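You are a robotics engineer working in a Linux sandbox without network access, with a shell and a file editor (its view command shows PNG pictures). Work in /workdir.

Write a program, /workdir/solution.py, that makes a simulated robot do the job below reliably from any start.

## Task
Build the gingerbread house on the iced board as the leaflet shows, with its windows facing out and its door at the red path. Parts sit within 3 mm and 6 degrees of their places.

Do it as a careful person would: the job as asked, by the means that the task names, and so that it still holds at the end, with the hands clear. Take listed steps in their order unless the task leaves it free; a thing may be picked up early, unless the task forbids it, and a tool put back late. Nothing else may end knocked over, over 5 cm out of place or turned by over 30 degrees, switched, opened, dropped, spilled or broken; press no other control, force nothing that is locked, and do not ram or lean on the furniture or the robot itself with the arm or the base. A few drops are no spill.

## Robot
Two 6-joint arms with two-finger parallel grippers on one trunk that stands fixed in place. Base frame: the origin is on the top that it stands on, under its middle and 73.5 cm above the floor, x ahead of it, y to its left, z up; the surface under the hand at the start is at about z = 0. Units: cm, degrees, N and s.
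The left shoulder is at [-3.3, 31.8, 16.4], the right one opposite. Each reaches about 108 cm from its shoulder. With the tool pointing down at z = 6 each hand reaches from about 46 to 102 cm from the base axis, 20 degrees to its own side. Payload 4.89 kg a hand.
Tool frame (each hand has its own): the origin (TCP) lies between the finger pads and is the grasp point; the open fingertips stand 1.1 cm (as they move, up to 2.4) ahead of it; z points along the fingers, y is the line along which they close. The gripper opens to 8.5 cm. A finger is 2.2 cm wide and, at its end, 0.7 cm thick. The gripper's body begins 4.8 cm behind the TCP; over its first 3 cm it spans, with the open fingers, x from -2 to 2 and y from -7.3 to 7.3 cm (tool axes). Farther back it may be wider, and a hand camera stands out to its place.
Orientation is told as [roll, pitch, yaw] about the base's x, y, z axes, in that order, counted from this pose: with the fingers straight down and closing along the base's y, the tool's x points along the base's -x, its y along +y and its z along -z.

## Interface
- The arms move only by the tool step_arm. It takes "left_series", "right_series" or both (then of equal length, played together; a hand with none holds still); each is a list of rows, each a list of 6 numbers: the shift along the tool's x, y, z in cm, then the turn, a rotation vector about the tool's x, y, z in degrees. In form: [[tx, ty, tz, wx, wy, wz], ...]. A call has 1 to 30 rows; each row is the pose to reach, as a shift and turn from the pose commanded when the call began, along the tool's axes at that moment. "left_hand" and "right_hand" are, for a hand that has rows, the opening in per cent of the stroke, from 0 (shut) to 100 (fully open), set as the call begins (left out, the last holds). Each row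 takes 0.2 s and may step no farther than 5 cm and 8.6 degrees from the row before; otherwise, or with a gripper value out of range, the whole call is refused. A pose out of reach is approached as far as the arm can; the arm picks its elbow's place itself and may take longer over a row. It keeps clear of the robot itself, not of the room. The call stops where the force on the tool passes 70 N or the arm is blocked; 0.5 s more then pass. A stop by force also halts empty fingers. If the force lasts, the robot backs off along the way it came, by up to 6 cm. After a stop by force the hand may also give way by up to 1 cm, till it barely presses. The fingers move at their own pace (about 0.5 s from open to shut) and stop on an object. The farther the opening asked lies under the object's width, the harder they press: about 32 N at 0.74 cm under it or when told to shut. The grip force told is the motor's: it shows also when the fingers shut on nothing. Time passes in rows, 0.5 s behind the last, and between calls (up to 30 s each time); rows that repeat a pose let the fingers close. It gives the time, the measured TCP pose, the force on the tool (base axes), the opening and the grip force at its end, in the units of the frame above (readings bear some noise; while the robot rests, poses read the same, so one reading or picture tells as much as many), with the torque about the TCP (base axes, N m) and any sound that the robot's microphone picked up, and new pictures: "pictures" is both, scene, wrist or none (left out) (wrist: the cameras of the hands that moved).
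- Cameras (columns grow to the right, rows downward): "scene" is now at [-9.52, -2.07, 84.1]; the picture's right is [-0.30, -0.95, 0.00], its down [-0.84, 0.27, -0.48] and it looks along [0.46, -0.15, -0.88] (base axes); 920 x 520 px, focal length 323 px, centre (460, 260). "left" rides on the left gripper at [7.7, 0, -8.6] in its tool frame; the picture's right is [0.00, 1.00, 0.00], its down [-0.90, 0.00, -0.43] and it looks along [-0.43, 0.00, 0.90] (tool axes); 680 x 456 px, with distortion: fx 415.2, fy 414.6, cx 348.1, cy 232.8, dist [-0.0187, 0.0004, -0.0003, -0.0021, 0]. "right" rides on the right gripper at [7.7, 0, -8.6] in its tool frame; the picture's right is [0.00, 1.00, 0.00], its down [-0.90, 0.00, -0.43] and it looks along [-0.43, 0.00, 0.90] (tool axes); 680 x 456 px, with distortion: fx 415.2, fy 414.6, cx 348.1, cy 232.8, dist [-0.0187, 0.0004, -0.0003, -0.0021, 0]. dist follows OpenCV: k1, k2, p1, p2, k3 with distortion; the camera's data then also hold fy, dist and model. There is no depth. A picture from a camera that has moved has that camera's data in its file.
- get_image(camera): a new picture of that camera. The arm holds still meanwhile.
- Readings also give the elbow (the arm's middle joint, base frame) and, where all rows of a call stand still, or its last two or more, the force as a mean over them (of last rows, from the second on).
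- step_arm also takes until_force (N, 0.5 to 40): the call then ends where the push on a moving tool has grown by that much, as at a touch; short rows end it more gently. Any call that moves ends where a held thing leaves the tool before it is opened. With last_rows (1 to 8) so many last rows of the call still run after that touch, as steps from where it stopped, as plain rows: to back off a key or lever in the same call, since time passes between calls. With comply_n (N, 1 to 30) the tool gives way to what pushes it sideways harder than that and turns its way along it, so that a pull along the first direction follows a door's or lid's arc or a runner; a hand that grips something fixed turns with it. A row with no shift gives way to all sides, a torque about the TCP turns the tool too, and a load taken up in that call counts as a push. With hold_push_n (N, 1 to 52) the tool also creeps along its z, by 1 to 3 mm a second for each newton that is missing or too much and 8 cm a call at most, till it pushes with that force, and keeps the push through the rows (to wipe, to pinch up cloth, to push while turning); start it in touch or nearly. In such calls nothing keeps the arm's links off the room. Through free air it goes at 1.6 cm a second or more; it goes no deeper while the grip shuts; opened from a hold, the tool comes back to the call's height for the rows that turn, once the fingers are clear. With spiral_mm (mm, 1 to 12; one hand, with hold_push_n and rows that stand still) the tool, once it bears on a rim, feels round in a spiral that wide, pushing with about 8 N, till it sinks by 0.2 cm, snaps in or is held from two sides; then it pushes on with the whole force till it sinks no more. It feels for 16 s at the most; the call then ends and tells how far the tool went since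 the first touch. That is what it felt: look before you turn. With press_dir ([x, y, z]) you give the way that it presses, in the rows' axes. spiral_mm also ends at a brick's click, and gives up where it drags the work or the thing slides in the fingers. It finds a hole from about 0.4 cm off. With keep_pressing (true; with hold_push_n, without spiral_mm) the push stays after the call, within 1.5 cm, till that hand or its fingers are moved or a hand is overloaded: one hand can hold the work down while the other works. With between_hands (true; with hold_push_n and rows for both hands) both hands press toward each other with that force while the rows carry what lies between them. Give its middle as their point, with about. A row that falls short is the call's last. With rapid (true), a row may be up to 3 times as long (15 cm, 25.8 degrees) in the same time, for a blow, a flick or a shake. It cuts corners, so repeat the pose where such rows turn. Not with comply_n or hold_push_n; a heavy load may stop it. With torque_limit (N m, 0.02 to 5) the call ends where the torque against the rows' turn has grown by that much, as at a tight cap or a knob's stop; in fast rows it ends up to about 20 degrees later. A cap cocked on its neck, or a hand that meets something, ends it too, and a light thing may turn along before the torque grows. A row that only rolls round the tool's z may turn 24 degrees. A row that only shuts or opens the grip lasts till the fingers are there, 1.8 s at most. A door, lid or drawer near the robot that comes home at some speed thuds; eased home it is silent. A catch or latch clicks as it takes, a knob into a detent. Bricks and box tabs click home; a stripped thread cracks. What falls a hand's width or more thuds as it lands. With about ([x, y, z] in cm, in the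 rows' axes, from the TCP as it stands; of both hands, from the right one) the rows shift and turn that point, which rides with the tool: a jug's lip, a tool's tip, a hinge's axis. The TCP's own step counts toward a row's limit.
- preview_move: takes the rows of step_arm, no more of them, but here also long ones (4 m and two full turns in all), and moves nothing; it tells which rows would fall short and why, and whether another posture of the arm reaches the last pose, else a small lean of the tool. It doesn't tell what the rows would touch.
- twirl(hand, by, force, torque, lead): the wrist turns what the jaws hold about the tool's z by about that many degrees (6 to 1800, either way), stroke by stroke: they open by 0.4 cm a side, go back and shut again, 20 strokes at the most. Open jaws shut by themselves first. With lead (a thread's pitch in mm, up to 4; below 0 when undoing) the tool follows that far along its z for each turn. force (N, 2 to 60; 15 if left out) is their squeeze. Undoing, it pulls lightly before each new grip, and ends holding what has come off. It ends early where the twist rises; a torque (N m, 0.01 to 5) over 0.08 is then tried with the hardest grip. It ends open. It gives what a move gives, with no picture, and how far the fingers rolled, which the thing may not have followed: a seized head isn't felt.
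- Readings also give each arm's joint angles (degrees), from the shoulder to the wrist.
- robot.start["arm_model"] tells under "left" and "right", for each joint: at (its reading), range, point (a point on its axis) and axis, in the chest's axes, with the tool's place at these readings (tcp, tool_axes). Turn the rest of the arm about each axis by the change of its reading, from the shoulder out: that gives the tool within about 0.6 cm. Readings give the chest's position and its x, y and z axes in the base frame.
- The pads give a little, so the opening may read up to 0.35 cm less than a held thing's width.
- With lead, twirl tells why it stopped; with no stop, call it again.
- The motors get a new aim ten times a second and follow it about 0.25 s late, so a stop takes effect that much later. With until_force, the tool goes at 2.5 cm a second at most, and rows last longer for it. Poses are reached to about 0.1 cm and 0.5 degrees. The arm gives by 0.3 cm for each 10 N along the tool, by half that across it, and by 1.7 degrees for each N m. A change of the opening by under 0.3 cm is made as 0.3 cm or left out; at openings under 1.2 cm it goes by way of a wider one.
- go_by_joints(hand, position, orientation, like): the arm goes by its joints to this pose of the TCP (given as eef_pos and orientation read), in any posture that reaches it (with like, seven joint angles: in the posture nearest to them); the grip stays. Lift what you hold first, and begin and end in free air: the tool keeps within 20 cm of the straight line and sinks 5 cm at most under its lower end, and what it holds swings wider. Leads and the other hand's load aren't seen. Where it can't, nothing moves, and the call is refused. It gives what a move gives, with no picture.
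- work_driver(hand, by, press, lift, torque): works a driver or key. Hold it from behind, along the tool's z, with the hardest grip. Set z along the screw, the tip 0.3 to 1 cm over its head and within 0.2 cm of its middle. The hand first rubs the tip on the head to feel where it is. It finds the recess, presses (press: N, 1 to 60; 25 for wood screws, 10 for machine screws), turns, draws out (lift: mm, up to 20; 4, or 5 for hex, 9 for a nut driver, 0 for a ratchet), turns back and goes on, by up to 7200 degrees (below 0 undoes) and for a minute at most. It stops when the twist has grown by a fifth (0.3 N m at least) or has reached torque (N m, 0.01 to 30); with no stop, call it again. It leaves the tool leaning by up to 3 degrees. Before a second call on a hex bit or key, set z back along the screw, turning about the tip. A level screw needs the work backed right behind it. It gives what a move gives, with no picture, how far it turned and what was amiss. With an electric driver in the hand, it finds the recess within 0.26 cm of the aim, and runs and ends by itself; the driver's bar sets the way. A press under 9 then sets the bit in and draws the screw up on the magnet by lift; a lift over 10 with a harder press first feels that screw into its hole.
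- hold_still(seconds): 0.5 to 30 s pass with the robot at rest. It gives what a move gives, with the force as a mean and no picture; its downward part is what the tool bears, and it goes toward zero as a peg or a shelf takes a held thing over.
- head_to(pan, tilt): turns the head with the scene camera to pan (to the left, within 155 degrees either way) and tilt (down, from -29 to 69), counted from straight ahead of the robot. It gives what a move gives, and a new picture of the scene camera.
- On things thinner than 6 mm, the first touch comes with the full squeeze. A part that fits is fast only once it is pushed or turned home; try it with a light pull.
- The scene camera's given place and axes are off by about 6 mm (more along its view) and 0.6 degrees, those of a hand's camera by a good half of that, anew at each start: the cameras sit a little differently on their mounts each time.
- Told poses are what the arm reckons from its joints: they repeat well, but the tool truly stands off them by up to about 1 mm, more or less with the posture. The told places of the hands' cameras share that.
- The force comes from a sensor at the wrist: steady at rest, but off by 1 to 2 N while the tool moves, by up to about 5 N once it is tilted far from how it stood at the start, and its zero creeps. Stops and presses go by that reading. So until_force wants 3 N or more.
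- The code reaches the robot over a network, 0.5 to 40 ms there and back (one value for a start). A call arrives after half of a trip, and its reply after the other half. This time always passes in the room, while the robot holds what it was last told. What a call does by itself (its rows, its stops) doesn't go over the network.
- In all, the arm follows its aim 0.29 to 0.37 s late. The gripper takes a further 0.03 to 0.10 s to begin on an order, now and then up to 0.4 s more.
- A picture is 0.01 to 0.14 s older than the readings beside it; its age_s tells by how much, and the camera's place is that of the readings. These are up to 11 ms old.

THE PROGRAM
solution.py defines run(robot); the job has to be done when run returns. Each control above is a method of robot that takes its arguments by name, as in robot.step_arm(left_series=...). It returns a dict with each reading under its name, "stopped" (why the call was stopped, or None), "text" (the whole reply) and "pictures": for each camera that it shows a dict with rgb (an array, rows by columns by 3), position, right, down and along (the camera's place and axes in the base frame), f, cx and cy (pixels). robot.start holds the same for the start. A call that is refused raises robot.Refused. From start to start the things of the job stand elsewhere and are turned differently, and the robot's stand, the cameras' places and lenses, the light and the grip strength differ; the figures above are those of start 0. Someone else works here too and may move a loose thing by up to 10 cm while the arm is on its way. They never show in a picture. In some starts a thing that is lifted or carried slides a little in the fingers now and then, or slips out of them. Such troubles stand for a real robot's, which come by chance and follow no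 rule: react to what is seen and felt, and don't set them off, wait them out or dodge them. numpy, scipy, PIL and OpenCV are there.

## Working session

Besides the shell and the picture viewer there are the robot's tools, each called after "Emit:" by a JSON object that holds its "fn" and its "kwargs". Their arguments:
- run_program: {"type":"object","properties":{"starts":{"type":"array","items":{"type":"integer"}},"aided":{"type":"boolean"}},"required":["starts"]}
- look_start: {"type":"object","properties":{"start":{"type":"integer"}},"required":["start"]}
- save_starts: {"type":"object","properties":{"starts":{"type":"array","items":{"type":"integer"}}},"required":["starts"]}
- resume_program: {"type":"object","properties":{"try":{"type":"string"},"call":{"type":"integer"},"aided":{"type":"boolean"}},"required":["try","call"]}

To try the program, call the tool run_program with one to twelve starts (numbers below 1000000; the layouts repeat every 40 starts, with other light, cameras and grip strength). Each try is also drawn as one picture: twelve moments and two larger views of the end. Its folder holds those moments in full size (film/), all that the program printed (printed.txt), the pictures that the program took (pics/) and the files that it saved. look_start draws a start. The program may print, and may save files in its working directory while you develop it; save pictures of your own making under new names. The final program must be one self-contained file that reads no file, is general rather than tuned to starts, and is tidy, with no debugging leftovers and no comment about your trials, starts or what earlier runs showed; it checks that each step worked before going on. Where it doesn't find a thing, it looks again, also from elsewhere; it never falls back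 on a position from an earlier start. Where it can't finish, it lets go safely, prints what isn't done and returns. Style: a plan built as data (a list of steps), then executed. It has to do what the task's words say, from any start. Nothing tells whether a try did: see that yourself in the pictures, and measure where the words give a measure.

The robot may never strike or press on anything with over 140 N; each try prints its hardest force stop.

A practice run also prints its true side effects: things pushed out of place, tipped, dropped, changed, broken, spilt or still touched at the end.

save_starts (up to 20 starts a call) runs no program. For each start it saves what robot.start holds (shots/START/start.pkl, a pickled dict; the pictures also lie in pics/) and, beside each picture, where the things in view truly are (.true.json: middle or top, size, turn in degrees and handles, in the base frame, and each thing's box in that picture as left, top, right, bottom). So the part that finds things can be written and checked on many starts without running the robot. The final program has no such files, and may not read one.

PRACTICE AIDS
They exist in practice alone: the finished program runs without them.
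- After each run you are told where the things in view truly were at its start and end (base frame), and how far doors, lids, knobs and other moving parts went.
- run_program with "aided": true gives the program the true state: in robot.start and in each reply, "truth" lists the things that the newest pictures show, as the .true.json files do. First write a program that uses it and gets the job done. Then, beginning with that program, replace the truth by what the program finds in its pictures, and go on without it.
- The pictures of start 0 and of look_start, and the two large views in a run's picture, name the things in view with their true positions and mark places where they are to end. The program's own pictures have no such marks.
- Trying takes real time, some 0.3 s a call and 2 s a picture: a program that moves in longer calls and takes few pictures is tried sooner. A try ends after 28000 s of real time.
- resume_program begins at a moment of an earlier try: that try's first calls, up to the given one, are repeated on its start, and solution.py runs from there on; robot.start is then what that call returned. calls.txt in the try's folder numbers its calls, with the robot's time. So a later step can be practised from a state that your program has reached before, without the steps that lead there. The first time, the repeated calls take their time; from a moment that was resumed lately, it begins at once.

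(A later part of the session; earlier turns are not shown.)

```bash
cd /workdir; cat > /tmp/a.py <<'E'
import json,pickle,sys
for s in range(20,40):
    d={}
    t=json.load(open(f'shots/{s}/pics/000_scene.true.json'))['things']
    for c in ('left','right'):
        for th in json.load(open(f'shots/{s}/pics/000_{c}.true.json'))['things']:
            if not any(x['centre']==th['centre'] for x in t): t.append(th)
    st=pickle.load(open(f'shots/{s}/start.pkl','rb'))
    print('---',s, st['left_eef_pos'],st['right_eef_pos'],st.get('head pan, tilt'))
    o=[]
    for th in t:
        if 'brush' in th['name'] or 'paint' in th['name']: continue
        o.append(f"{th['name'].split()[-1] if 'gable' not in th['name'] else th['name'][0]+'G'} {th['centre'][0]},{th['centre'][1]},{th['yaw']:.0f}")
    print('   ',' | '.join(o))
E
python3 /tmp/a.py
python3 - <<'E'
from PIL import Image
ims=[Image.open(f'/workdir/shots/{s}/pics/000_scene.png') for s in (2,7,9,11)]
W=Image.new('RGB',(1840,1040))
for i,im in enumerate(ims): W.paste(im,((i%2)*920,(i//2)*520))
W.save('/tmp/m.png')
E
```

```text
--- 20 [47.4, 2.12, 29.31] [48.21, -41.17, 24.64] [-16.5, 62.3]
    board 40.3,-9.7,-89 | wall 28.5,11.5,-90 | wall 34.5,11.5,-90 | dG 40.5,11.5,-90 | wG 46.5,11.5,-90 | roof 25.5,-34.5,109 | roof 38.8,-33.3,-6 | wafer 18.4,-5.4,63 | chimney 20.9,4.3,144 | tree 48.5,-35.5,-90 | tree 48.5,-28.7,-90 | lollipop 24.0,-24.4,-24 | leaflet 61.6,-8.8,-91
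--- 21 [38.62, -3.41, 33.42] [38.03, -47.65, 25.11] [-19.7, 62.4]
    board 39.1,-25.6,-94 | wall 28.5,-3.5,-90 | wall 34.5,-3.5,-90 | dG 40.5,-3.5,-90 | wG 46.5,-3.5,-90 | roof 39.5,-56.6,-130 | wafer 20.7,-25.0,-128 | chimney 8.5,-19.6,11 | tree 48.5,-50.5,-90 | tree 48.5,-43.7,-90 | leaflet 61.6,-26.2,-92
--- 22 [38.73, -2.6, 34.72] [38.19, -49.0, 25.27] [-13.5, 64.4]
    board 36.7,-11.1,-86 | wall 23.5,11.5,-90 | wall 29.5,11.5,-90 | dG 35.5,11.5,-90 | wG 41.5,11.5,-90 | roof 10.9,-28.1,161 | roof 31.6,-37.3,103 | wafer 19.5,-6.0,-10 | tree 43.5,-35.5,-90 | tree 43.5,-28.7,-90 | lollipop 37.4,-45.6,41 | leaflet 58.2,-12.3,-89
--- 23 [47.47, -1.22, 29.52] [52.19, -54.26, 28.94] [-20.3, 62.8]
    board 34.6,-10.0,-84 | wall 23.5,11.5,-90 | wall 29.5,11.5,-90 | dG 35.5,11.5,-90 | wG 41.5,11.5,-90 | roof 23.6,-33.9,-174 | roof 35.0,-31.6,-177 | wafer 17.4,-15.5,6 | chimney 13.1,2.5,-100 | tree 43.5,-35.5,-90 | tree 43.5,-28.7,-90 | lollipop 51.8,-38.1,2 | leaflet 56.9,-11.5,-90
--- 24 [38.79, -2.59, 33.0] [20.85, -91.72, 27.71] [-26.7, 55.0]
    board 40.8,-36.3,-89 | wall 28.5,-13.5,-90 | wall 34.5,-13.5,-90 | dG 40.5,-13.5,-90 | wG 46.5,-13.5,-90 | roof 37.7,-58.9,138 | wafer 20.4,-26.9,46 | chimney 39.0,-69.7,-69 | tree 48.5,-60.5,-90 | tree 48.5,-53.7,-90 | leaflet 62.0,-22.3,-91
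--- 25 [56.11, -0.14, 32.82] [53.1, -55.59, 31.77] [-8.8, 63.1]
    board 42.2,-16.0,-94 | wall 28.5,6.5,-90 | wall 34.5,6.5,-90 | dG 40.5,6.5,-90 | wG 46.5,6.5,-90 | roof 32.4,-42.2,72 | roof 24.0,-23.3,142 | wafer 15.0,-4.1,-84 | tree 48.5,-40.5,-90 | tree 48.5,-33.7,-90 | lollipop 60.5,-43.7,-19 | leaflet 62.9,-16.0,-90
--- 26 [47.45, -2.28, 25.67] [44.29, -57.29, 26.53] [-29.3, 62.1]
    board 38.5,-16.4,-93 | wall 28.5,6.5,-90 | wall 34.5,6.5,-90 | dG 40.5,6.5,-90 | wG 46.5,6.5,-90 | roof 37.3,-36.2,-102 | wafer 21.0,-11.2,91 | chimney 18.7,-21.6,-15 | tree 48.5,-40.5,-90 | tree 48.5,-33.7,-90 | leaflet 61.7,-14.4,-90
--- 27 [47.53, -0.68, 26.62] [53.34, -59.18, 33.17] [-18.2, 60.7]
    board 37.3,-20.5,-90 | wall 28.5,1.5,-90 | wall 34.5,1.5,-90 | dG 40.5,1.5,-90 | wG 46.5,1.5,-90 | roof 35.9,-47.1,-159 | wafer 21.1,-16.1,-128 | chimney 21.3,-24.9,38 | tree 48.5,-45.5,-90 | tree 48.5,-38.7,-90 | lollipop 45.1,-38.4,-108 | leaflet 61.2,-21.2,-92
--- 28 [38.59, -4.57, 34.46] [46.49, -47.9, 33.92] [-12.0, 64.6]
    board 33.6,-11.6,-90 | wall 23.5,11.5,-90 | wall 29.5,11.5,-90 | dG 35.5,11.5,-90 | wG 41.5,11.5,-90 | roof 8.3,-22.7,-148 | roof 26.2,-33.3,165 | wafer 15.4,-6.7,55 | chimney 38.4,-30.1,134 | tree 43.5,-35.5,-90 | tree 43.5,-28.7,-90 | lollipop 49.9,-36.1,-99 | leaflet 56.4,-6.5,-92
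--- 29 [56.14, -1.04, 33.53] [20.76, -91.73, 34.43] [-25.4, 49.0]
    board 40.0,-36.0,-90 | wall 28.5,-13.5,-90 | wall 34.5,-13.5,-90 | dG 40.5,-13.5,-90 | wG 46.5,-13.5,-90 | roof 13.1,-56.3,56 | roof 30.4,-62.0,160 | chimney 19.6,-30.1,-173 | tree 48.5,-60.5,-90 | tree 48.5,-53.7,-90 | lollipop 44.3,-65.7,31 | leaflet 62.8,-34.8,-89
--- 30 [47.42, -1.9, 27.94] [54.34, -57.29, 28.94] [-30.7, 58.7]
    board 40.9,-10.2,-85 | wall 28.5,11.5,-90 | wall 34.5,11.5,-90 | dG 40.5,11.5,-90 | wG 46.5,11.5,-90 | roof 37.8,-37.9,163 | wafer 19.3,-4.4,-14 | chimney 38.2,-26.5,48 | tree 48.5,-35.5,-90 | tree 48.5,-28.7,-90 | lollipop 58.9,-42.9,118 | leaflet 62.9,-10.8,-91
--- 31 [46.71, -8.45, 28.55] [20.81, -91.66, 27.63] [-37.0, 47.4]
    board 36.1,-50.3,-90 | wall 23.5,-28.5,-90 | wall 29.5,-28.5,-90 | dG 35.5,-28.5,-90 | wG 41.5,-28.5,-90 | roof 17.2,-63.2,44 | roof 32.8,-77.5,-178 | wafer 16.0,-43.8,180 | chimney 13.6,-82.0,143 | tree 43.5,-75.5,-90 | lollipop 6.2,-67.4,-19
--- 32 [55.91, 4.37, 35.04] [48.43, -41.13, 35.02] [-14.6, 63.4]
    board 37.2,-10.3,-88 | wall 23.5,11.5,-90 | wall 29.5,11.5,-90 | dG 35.5,11.5,-90 | wG 41.5,11.5,-90 | roof 17.0,-24.3,94 | roof 32.1,-32.8,-172 | wafer 21.3,-7.4,44 | chimney 12.6,-9.4,51 | tree 43.5,-35.5,-90 | tree 43.5,-28.7,-90 | lollipop 40.7,-43.5,-178 | leaflet 57.9,-11.0,-90
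--- 33 [47.45, -1.63, 27.04] [36.7, -54.25, 32.67] [-12.4, 61.6]
    board 40.7,-19.7,-91 | wall 28.5,1.5,-90 | wall 34.5,1.5,-90 | dG 40.5,1.5,-90 | wG 46.5,1.5,-90 | roof 36.3,-42.5,-19 | roof 18.4,-20.6,-49 | wafer 18.0,-33.3,-93 | chimney 20.0,-0.9,-85 | tree 48.5,-45.5,-90 | tree 48.5,-38.7,-90 | lollipop 56.7,-49.9,-142 | leaflet 63.1,-19.7,-89
--- 34 [47.44, -0.48, 28.25] [29.76, -77.16, 30.09] [-36.3, 57.3]
    board 37.0,-21.2,-91 | wall 23.5,1.5,-90 | wall 29.5,1.5,-90 | dG 35.5,1.5,-90 | wG 41.5,1.5,-90 | roof 22.3,-41.9,-175 | roof 32.3,-48.5,-172 | wafer 10.1,-21.6,-130 | chimney 22.4,-32.3,-122 | tree 43.5,-45.5,-90 | tree 43.5,-38.7,-90 | lollipop 48.9,-47.0,-25 | leaflet 58.2,-21.3,-89
--- 35 [55.88, 4.76, 24.28] [48.23, -52.94, 31.31] [-12.4, 62.3]
    board 38.2,-9.7,-91 | wall 28.5,11.5,-90 | wall 34.5,11.5,-90 | dG 40.5,11.5,-90 | wG 46.5,11.5,-90 | roof 28.2,-35.9,2 | roof 39.8,-29.3,79 | wafer 16.1,-14.9,155 | chimney 36.8,-37.9,-3 | tree 48.5,-35.5,-90 | tree 48.5,-28.7,-90 | leaflet 61.5,-11.3,-91
--- 36 [47.24, -4.7, 27.04] [50.59, -59.78, 27.47] [-8.4, 65.6]
    board 35.4,-10.9,-89 | wall 23.5,11.5,-90 | wall 29.5,11.5,-90 | dG 35.5,11.5,-90 | wG 41.5,11.5,-90 | roof 15.7,-25.7,-17 | roof 33.0,-33.2,159 | wafer 14.8,-10.9,-111 | chimney 11.9,-3.0,-11 | tree 43.5,-35.5,-90 | tree 43.5,-28.7,-90 | lollipop 36.1,-43.8,110 | leaflet 57.8,-10.3,-88
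--- 37 [56.03, -3.17, 30.98] [38.68, -49.98, 28.9] [-13.2, 62.9]
    board 34.6,-11.4,-94 | wall 23.5,11.5,-90 | wall 29.5,11.5,-90 | dG 35.5,11.5,-90 | wG 41.5,11.5,-90 | roof 12.2,-24.7,140 | roof 30.7,-33.8,169 | wafer 15.0,0.5,-114 | tree 43.5,-35.5,-90 | tree 43.5,-28.7,-90 | lollipop 52.5,-38.2,52 | leaflet 57.4,-8.9,-92
--- 38 [56.03, 2.85, 31.7] [49.8, -47.39, 33.86] [-10.3, 63.6]
    board 36.1,-10.2,-90 | wall 23.5,11.5,-90 | wall 29.5,11.5,-90 | dG 35.5,11.5,-90 | wG 41.5,11.5,-90 | roof 23.4,-34.6,180 | roof 34.4,-40.6,155 | wafer 15.8,-10.6,-164 | chimney 12.1,-27.6,-93 | tree 43.5,-35.5,-90 | tree 43.5,-28.7,-90 | lollipop 34.0,-27.6,17 | leaflet 56.4,-5.2,-90
--- 39 [59.71, -0.58, 29.78] [35.15, -89.08, 28.24] [-48.4, 54.8]
    board 40.6,-34.6,-91 | wall 28.5,-13.5,-90 | wall 34.5,-13.5,-90 | dG 40.5,-13.5,-90 | wG 46.5,-13.5,-90 | roof 27.9,-55.7,-10 | wafer 15.9,-28.0,133 | chimney 29.3,-65.8,21 | tree 48.5,-60.5,-90 | tree 48.5,-53.7,-90 | lollipop 39.8,-54.6,10
```

View /tmp/m.png

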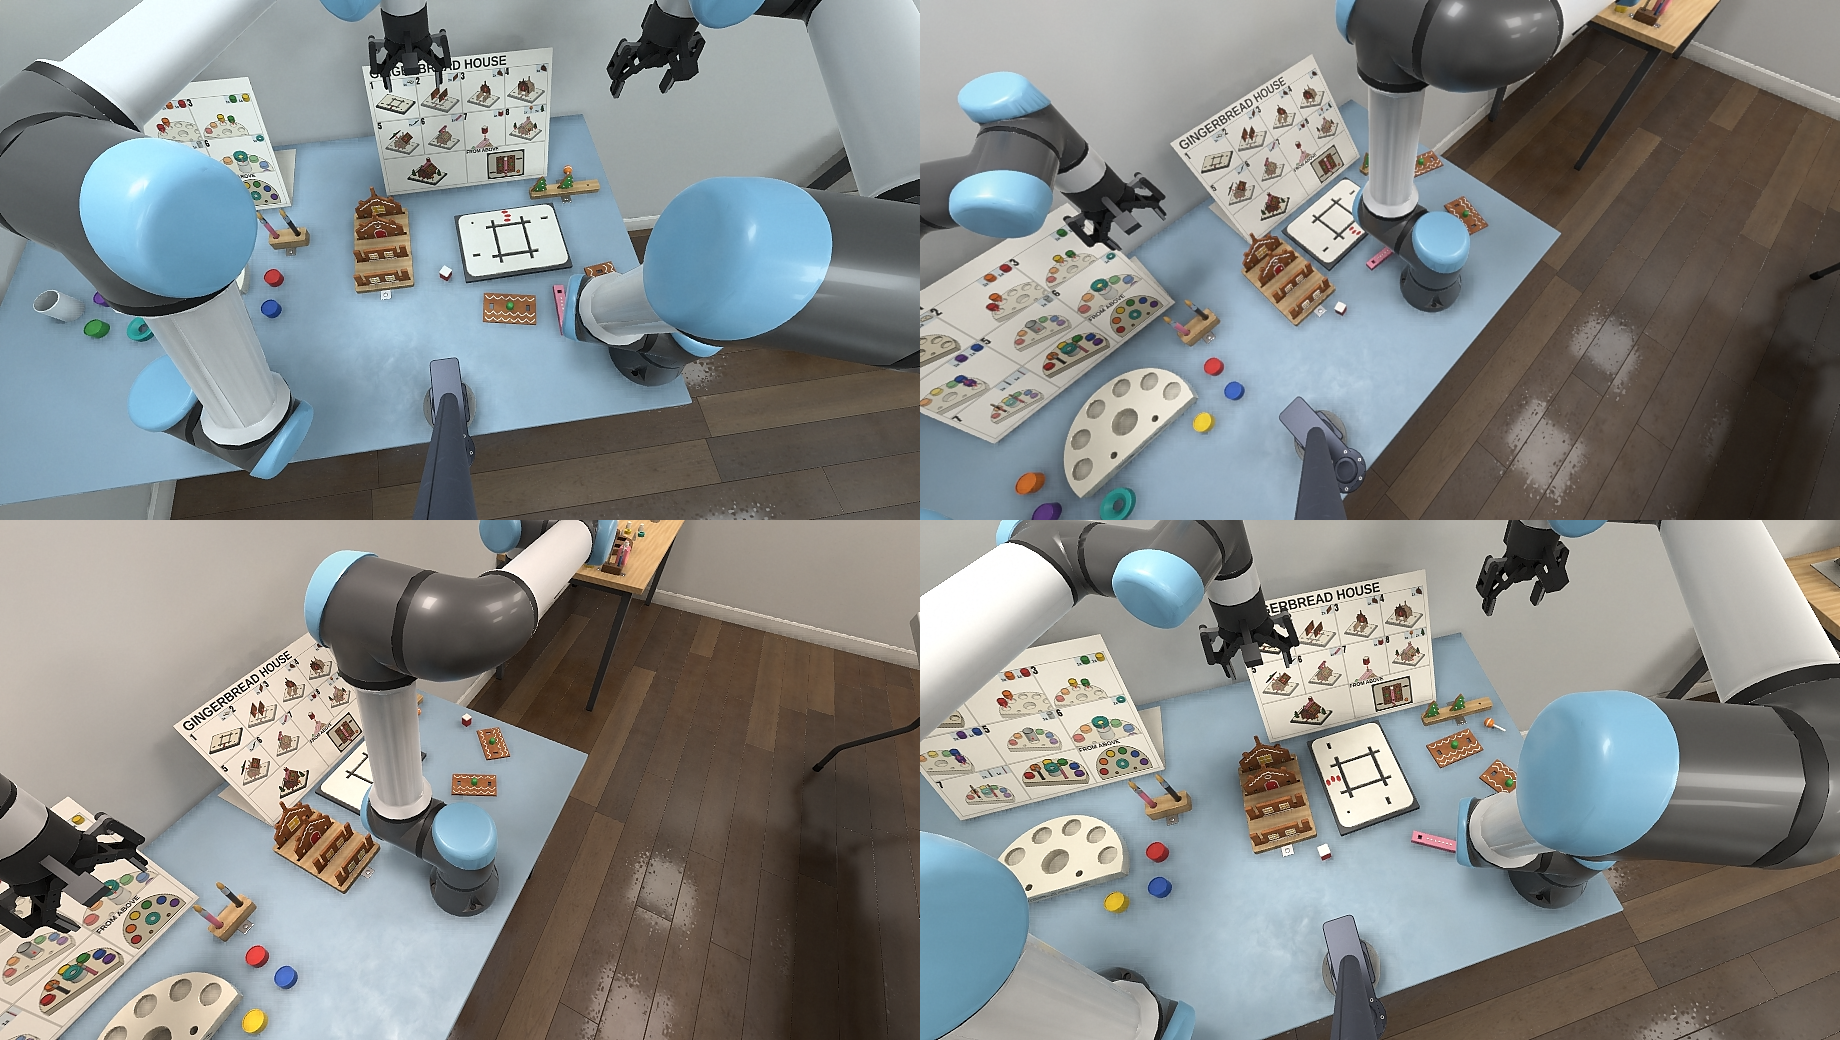

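Emit:
{"fn": "look_start", "kwargs": {"start": 2}}

```text
clock: 0.0
left_eef_pos: [56.1, -0.63, 30.87]
left_orientation: [-0.1, 0.0, 0.0]
left_contact_force: [0.0, 0.0, 0.0]
left_moment: [0.0, 0.0, 0.0]
left_grip_width: 8.51
left_finger_force: 0.1
left_joint angles: [28.7, 21.0, 0.0, 70.5, 91.5, 90.0, 28.7]
left_elbow: [19.01, 34.1, 56.09]
right_eef_pos: [46.22, -41.73, 32.92]
right_orientation: [-0.1, -0.1, 0.0]
right_contact_force: [0.0, 0.0, 0.0]
right_moment: [0.0, 0.0, 0.0]
right_grip_width: 8.51
right_finger_force: 0.1
right_joint angles: [-19.0, -15.5, 0.0, 105.8, 90.5, 90.1, -19.0]
right_elbow: [-4.5, -37.6, 57.41]
chest position: [-0.01, 0.01, 16.4]
chest axes: [[1.0, 0.0004, 0.0], [-0.0004, 1.0, 0.0], [0.0, 0.0, 1.0]]
head pan, tilt: [-8.0, 62.6]
pictures: runs/003_start2/pics/000_scene.png, runs/003_start2/pics/000_right.png, runs/003_start2/pics/000_left.png
```

View /workdir/runs/003_start2/pics/000_scene.png

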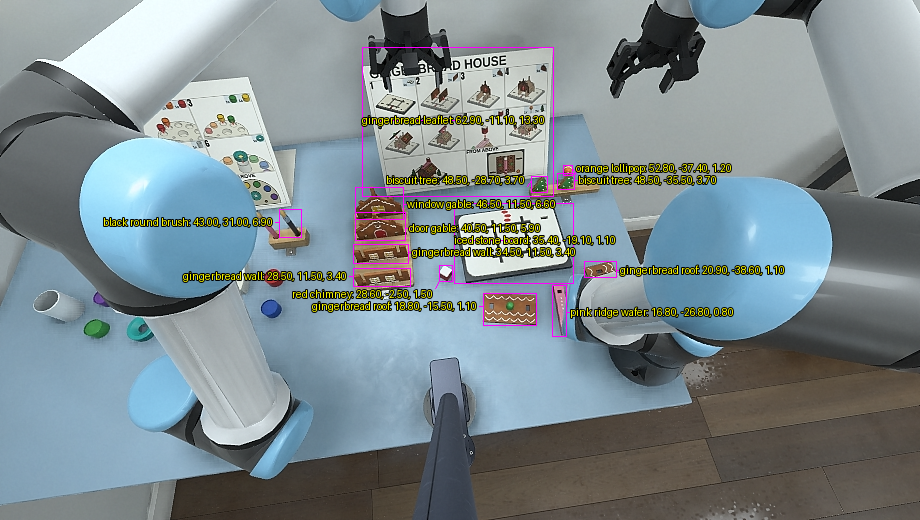

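View /workdir/runs/003_start2/pics/000_right.png

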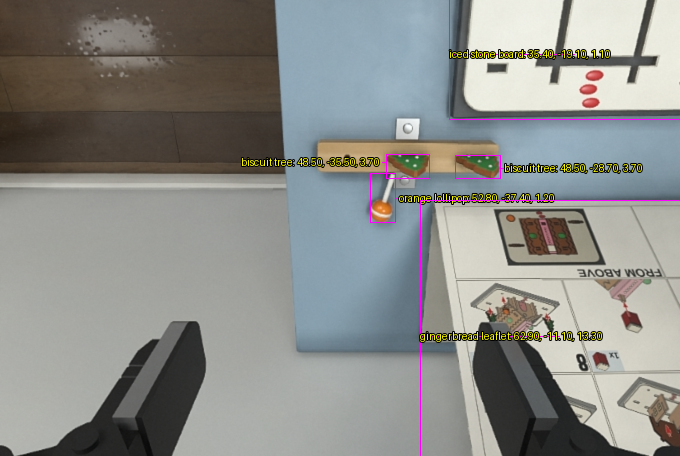

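```bash
mkdir -p /workdir/dev; cd /workdir; cat > dev/mini.py <<'E'
import numpy as np, pickle, json
from scipy.spatial.transform import Rotation as Rot
R0=np.diag([-1.,1.,-1.])
def rpy(r,p,y): return Rot.from_euler('xyz',[r,p,y],degrees=True).as_matrix()@R0
CAMP=np.array([7.7,0,-8.6])
class Arm:
    def __init__(s,robot,side):
        s.r=robot; s.side=side; s.last=robot.start; s.sync()
    def meas(s):
        return np.array(s.last[s.side+'_eef_pos'],float), rpy(*s.last[s.side+'_orientation'])
    def sync(s): s.p,s.R=s.meas()
    def rows(s,p,R,step=4.5,ang=8.):
        d=s.R.T@(np.asarray(p,float)-s.p); w=Rot.from_matrix(s.R.T@R).as_rotvec(degrees=True)
        n=max(1,int(np.ceil(max(np.linalg.norm(d)/step,np.linalg.norm(w)/ang))))
        return [list(map(float,np.r_[d,w]*(i+1)/n)) for i in range(n)]
    def go(s,p,R=None,hand=None,pic=False,step=4.5,ang=8.,hold=0,**kw):
        R=s.R if R is None else R
        while True:
            rows=s.rows(p,R,step,ang)
            fin=len(rows)+hold<=30
            rows=rows+[rows[-1]]*hold if fin else rows[:25]
            a={s.side+'_series':rows}; a.update(kw)
            if hand is not None: a[s.side+'_hand']=hand
            if pic and fin: a['pictures']='wrist' if pic is True else pic
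            s.last=s.r.step_arm(**a)
            e=np.array(rows[-1]); s.p=s.p+s.R@e[:3]; s.R=s.R@Rot.from_rotvec(e[3:],degrees=True).as_matrix()
            if s.last['stopped']:
                print('stopped',s.last['stopped']); s.sync(); break
            mp,mR=s.meas()
            if np.linalg.norm(mp-s.p)>1.0:
                print('short',s.p,mp,s.last['text']); s.sync(); break
            if fin: break
        return s.last
    def look(s,target,dist,yaw,elev,hand=None):
        """camera looks at target, elev = angle of view from straight down"""
        R=rpy(0,0,yaw)@Rot.from_euler('y',-(elev-25.5),degrees=True).as_matrix()
        al=R@np.array([-0.43,0,0.9028])
        cam=np.array(target,float)-al*dist
        return s.go(cam-R@CAMP,R,pic=True,hold=2,hand=hand)
E
cat > dev/e1.py <<'E'
def run(robot):
    L=Arm(robot,'left'); Rr=Arm(robot,'right')
    print([m for m in dir(robot) if not m.startswith('_')])
    L.go([40,-5,32])
    r=L.look([58.5,-13.7,13.3],34,0,60); print(r['text'])
    for (x,z) in ((62.5,20),(58.7,12.6),(54.9,5.2)):
        for y in (-24,-3):
            r=L.look([x,y,z],19,0,63 if z>6 else 52)
            print(L.p,L.meas()[0])
    L.go([40,-5,30],rpy(0,0,0))
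    L.look([38.1,-15.3,2],26,0,5)
    L.look([38.1,-15.3,2],22,0,25)
    L.look([37,6.5,4],28,0,45)
    L.look([37,6.5,4],28,-40,45)
    L.look([28.5,6.5,3.4],18,0,50)
    L.go([30,0,28],rpy(0,0,0))
    L.look([18,-9,1],18,0,15)
    L.look([15,-28,1],20,-40,20)
    L.go([30,0,28],rpy(0,0,0))
    Rr.look([48.5,-37,3],18,0,45)
    Rr.look([59.3,-41.4,1],16,0,25)
    Rr.look([32.1,-41.7,1],17,0,10)
E
cat dev/mini.py dev/e1.py > solution.py
```

```text
(no output)
```

Emit:
{"fn": "run_program", "kwargs": {"starts": [0], "aided": true}}

```text
start 0: the program ran to its end; ended at 42 s after 21 calls; force stops 0; side effects: none; picture: runs/004_start0/film.png
truly, at the start (base frame, cm): iced stone board middle [38.1, -15.3, 1.1], turned -90.0 degrees; gingerbread wall middle [28.5, 6.5, 3.4], turned -90.0 degrees; gingerbread wall middle [34.5, 6.5, 3.4], turned -90.0 degrees; door gable middle [40.5, 6.5, 5.9], turned -90.0 degrees; window gable middle [46.5, 6.5, 6.6], turned -90.0 degrees; gingerbread roof middle [15.0, -28.2, 1.1], turned -170.0 degrees; gingerbread roof middle [32.1, -41.7, 1.1], turned 93.0 degrees; pink ridge wafer middle [16.3, -5.9, 0.8], turned -91.0 degrees; red chimney middle [21.3, -13.6, 1.5], turned -3.0 degrees; biscuit tree middle [48.5, -40.5, 3.7], turned -90.0 degrees; biscuit tree middle [48.5, -33.7, 3.7], turned -90.0 degrees; orange lollipop middle [59.3, -41.4, 1.2], turned -156.0 degrees; gingerbread leaflet middle [61.5, -13.7, 13.3], turned -90.0 degrees; black round brush middle [43.0, 26.0, 6.9], turned -90.0 degrees; pink round brush middle [43.0, 31.0, 6.9], turned -90.0 degrees
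truly, at the end (base frame, cm): iced stone board middle [38.1, -15.3, 1.1], turned -90.0 degrees; gingerbread wall middle [28.5, 6.5, 3.4], turned -90.0 degrees; gingerbread wall middle [34.5, 6.5, 3.4], turned -90.0 degrees; door gable middle [40.5, 6.5, 5.9], turned -90.0 degrees; window gable middle [46.5, 6.5, 6.6], turned -90.0 degrees; gingerbread roof middle [15.0, -28.2, 1.1], turned -170.0 degrees; gingerbread roof middle [32.1, -41.7, 1.1], turned 93.0 degrees; pink ridge wafer middle [16.3, -5.9, 0.8], turned -91.0 degrees; red chimney middle [21.3, -13.6, 1.5], turned -3.0 degrees; biscuit tree middle [48.5, -40.5, 3.7], turned -90.0 degrees; biscuit tree middle [48.5, -33.7, 3.7], turned -90.0 degrees; orange lollipop middle [59.3, -41.4, 1.2], turned -156.0 degrees; black round brush middle [43.0, 26.0, 6.9], turned -90.0 degrees; gingerbread leaflet middle [63.5, -13.6, 13.3], turned -85.0 degrees; pink round brush middle [43.0, 31.0, 6.9], turned -90.0 degrees; red paint pot middle [33.0, 31.5, 1.2], turned -90.0 degrees
['Refused', 'start']
clock: 3.0
left_eef_pos: [40.29, -13.73, 27.57]
left_orientation: [-0.2, -34.5, 0.3]
left_contact_force: [-0.6, 1.6, -0.3]
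left_mean force: [-0.08, 1.3, 0.52]
left_moment: [-0.14, -0.1, -0.07]
left_grip_width: 8.52
left_finger_force: 0.0
left_joint angles: [56.7, 15.9, 0.0, 93.9, 130.5, 118.2, 51.7]
left_elbow: [11.79, 31.91, 57.31]
right_eef_pos: [39.01, -48.93, 27.61]
right_orientation: [0.1, -0.1, 0.0]
right_contact_force: [-0.1, 0.2, 0.0]
right_mean force: [-0.06, 0.11, -0.02]
right_moment: [-0.02, -0.01, 0.0]
right_grip_width: 8.52
right_finger_force: 0.0
right_joint angles: [-35.3, -25.3, 0.0, 119.7, 94.5, 89.9, -35.4]
right_elbow: [-8.39, -30.92, 54.8]
left joints allow a turn about the tool's z of: [220.0, -120.0]
chest position: [-0.01, 0.01, 16.39]
chest axes: [[1.0, 0.0, 0.0], [0.0, 1.0, 0.0], [0.0, 0.0, 1.0]]
head pan, tilt: [-17.8, 61.3]
[ 56.92026568 -24.          26.49959192] [ 56.93 -23.99  26.45]
[56.92026568 -3.         26.49959192] [56.92 -2.99 26.49]
[ 53.12026568 -24.          19.09959192] [ 53.09 -23.98  19.05]
[53.12026568 -3.         19.09959192] [53.13 -3.   19.13]
[ 50.66296171 -24.          12.64483961] [ 50.66 -24.02  12.6 ]
[50.66296171 -3.         12.64483961] [50.68 -3.01 12.63]
short [ 15.00801348 -28.00672411  10.49872763] [ 17.84 -15.62   9.17] clock: 33.2
left_eef_pos: [17.84, -15.62, 9.17]
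left_orientation: [-0.3, 8.7, -14.0]
left_contact_force: [0.0, 1.1, 0.7]
left_moment: [-0.16, -0.01, 0.02]
left_grip_width: 8.52
left_finger_force: 0.1
left_joint angles: [62.4, 22.4, 0.0, 101.0, 117.9, 83.3, 48.1]
left_elbow: [12.89, 27.3, 55.68]
left hand out of reach, approached as far as the arm can: row 3 (row 3: the arm would meet the other arm; short by 3.0 cm and 6.0 degrees)
right_eef_pos: [39.0, -48.95, 27.61]
right_orientation: [0.0, -0.1, 0.0]
right_contact_force: [-0.1, 0.0, 0.1]
right_moment: [0.0, -0.02, -0.01]
right_grip_width: 8.52
right_finger_force: 0.0
right_joint angles: [-35.4, -25.3, 0.0, 119.7, 94.5, 89.9, -35.4]
right_elbow: [-8.39, -30.92, 54.8]
left joints allow a turn about the tool's z of: [220.0, -30.0]
chest position: [-0.01, 0.01, 16.39]
chest axes: [[1.0, 0.0, 0.0], [0.0, 1.0, 0.0], [0.0, 0.0, 1.0]]
head pan, tilt: [-17.8, 61.3]
```

```bash
cd /workdir; ls runs/004_start0 runs/004_start0/pics; cat runs/004_start0/calls.txt | cut -c1-200 | head -30
cat > dev/mont.py <<'E'
import sys
from PIL import Image
def mont(files,out,cols=2,rot=False,scale=1.0):
    ims=[Image.open(f).convert('RGB') for f in files]
    if rot: ims=[i.rotate(180) for i in ims]
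    if scale!=1: ims=[i.resize((int(i.width*scale),int(i.height*scale)),Image.LANCZOS) for i in ims]
    w=max(i.width for i in ims);h=max(i.height for i in ims)
    W=Image.new('RGB',(w*cols,h*((len(ims)+cols-1)//cols)))
    for k,im in enumerate(ims): W.paste(im,((k%cols)*w,(k//cols)*h))
    W.save(out)
if __name__=='__main__':
    a=sys.argv[1:]
    mont(a[4:],a[0],int(a[1]),a[2]=='1',float(a[3]))
E
python3 dev/mont.py /tmp/m.png 1 1 2 $(ls runs/004_start0/pics/*left.png | sed -n 2p)
```

```text
runs/004_start0:
calls.txt
film
film.png
pics
printed.txt
solution.py

runs/004_start0/pics:
000_left.json
000_left.png
000_right.json
000_right.png
000_scene.json
000_scene.png
002_left.json
002_left.png
003_left.json
003_left.png
005_left.json
005_left.png
006_left.json
006_left.png
007_left.json
007_left.png
009_left.json
009_left.png
010_left.json
010_left.png
013_left.json
013_left.png
014_left.json
014_left.png
015_left.json
015_left.png
017_left.json
017_left.png
018_left.json
018_left.png
021_left.json
021_left.png
022_left.json
022_left.png
025_right.json
025_right.png
026_right.json
026_right.png
027_right.json
027_right.png
1 0.9 s step_arm
2 3.0 s step_arm
3 5.1 s step_arm
4 7.2 s step_arm
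5 9.5 s step_arm
6 11.7 s step_arm
7 13.8 s step_arm
8 15.9 s step_arm
9 17.6 s step_arm
10 19.5 s step_arm
11 21.2 s step_arm
12 23.5 s step_arm
13 25.6 s step_arm
14 27.9 s step_arm
15 29.6 s step_arm
16 31.9 s step_arm
17 33.2 s step_arm
18 35.3 s step_arm
19 37.4 s step_arm
20 39.3 s step_arm
21 41.6 s step_arm
```

View /tmp/m.png

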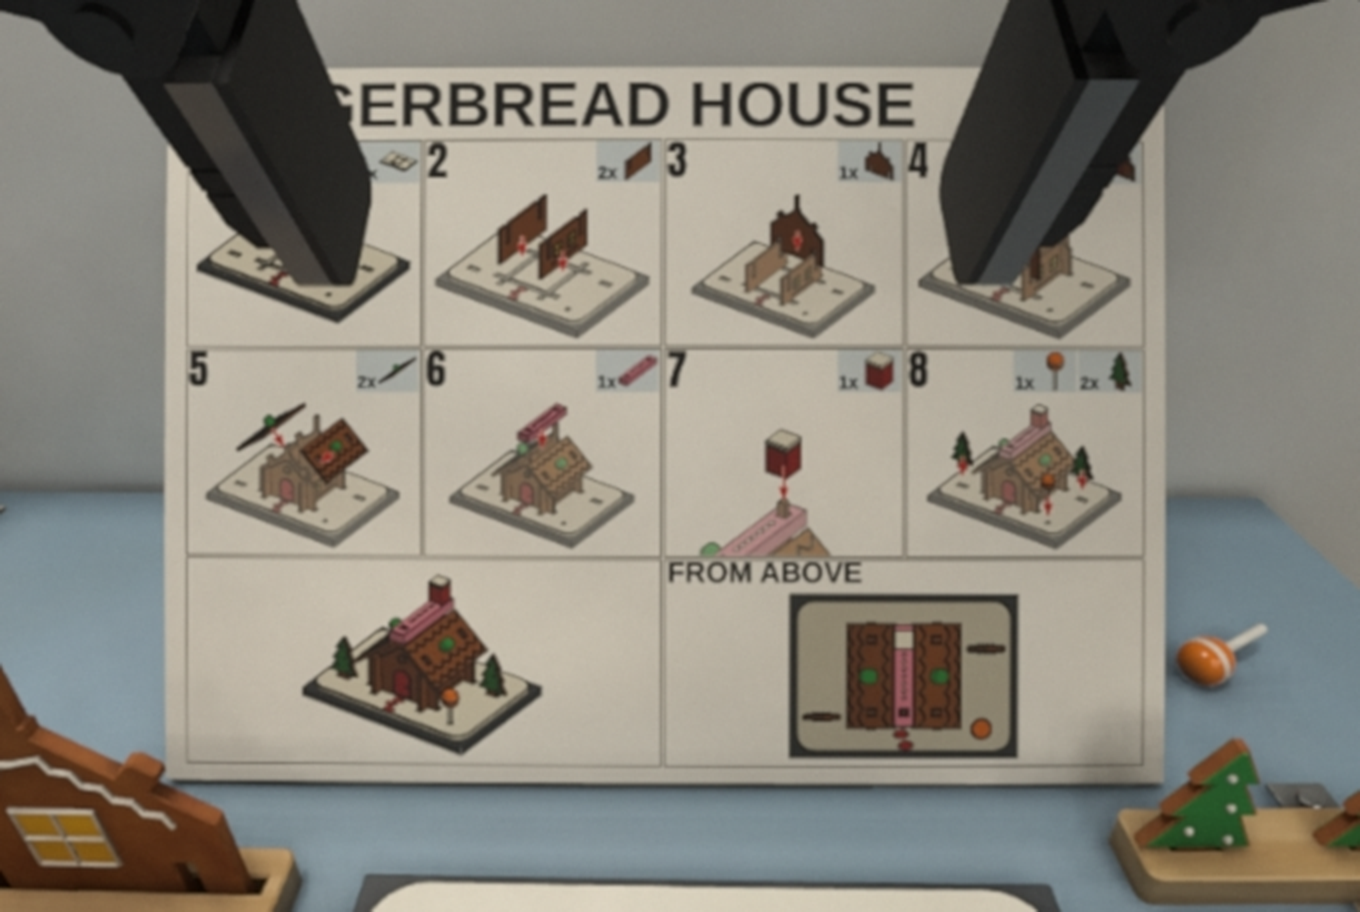

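```bash
cd /workdir/runs/004_start0/pics; python3 ../../../dev/mont.py /tmp/m.png 2 1 1.3 005_left.png 003_left.png 007_left.png 006_left.png 010_left.png 009_left.png; python3 ../../../dev/mont.py /tmp/m2.png 2 1 1.3 013_left.png 014_left.png 015_left.png 017_left.png 018_left.png 021_left.png
```

```text
(no output)
```

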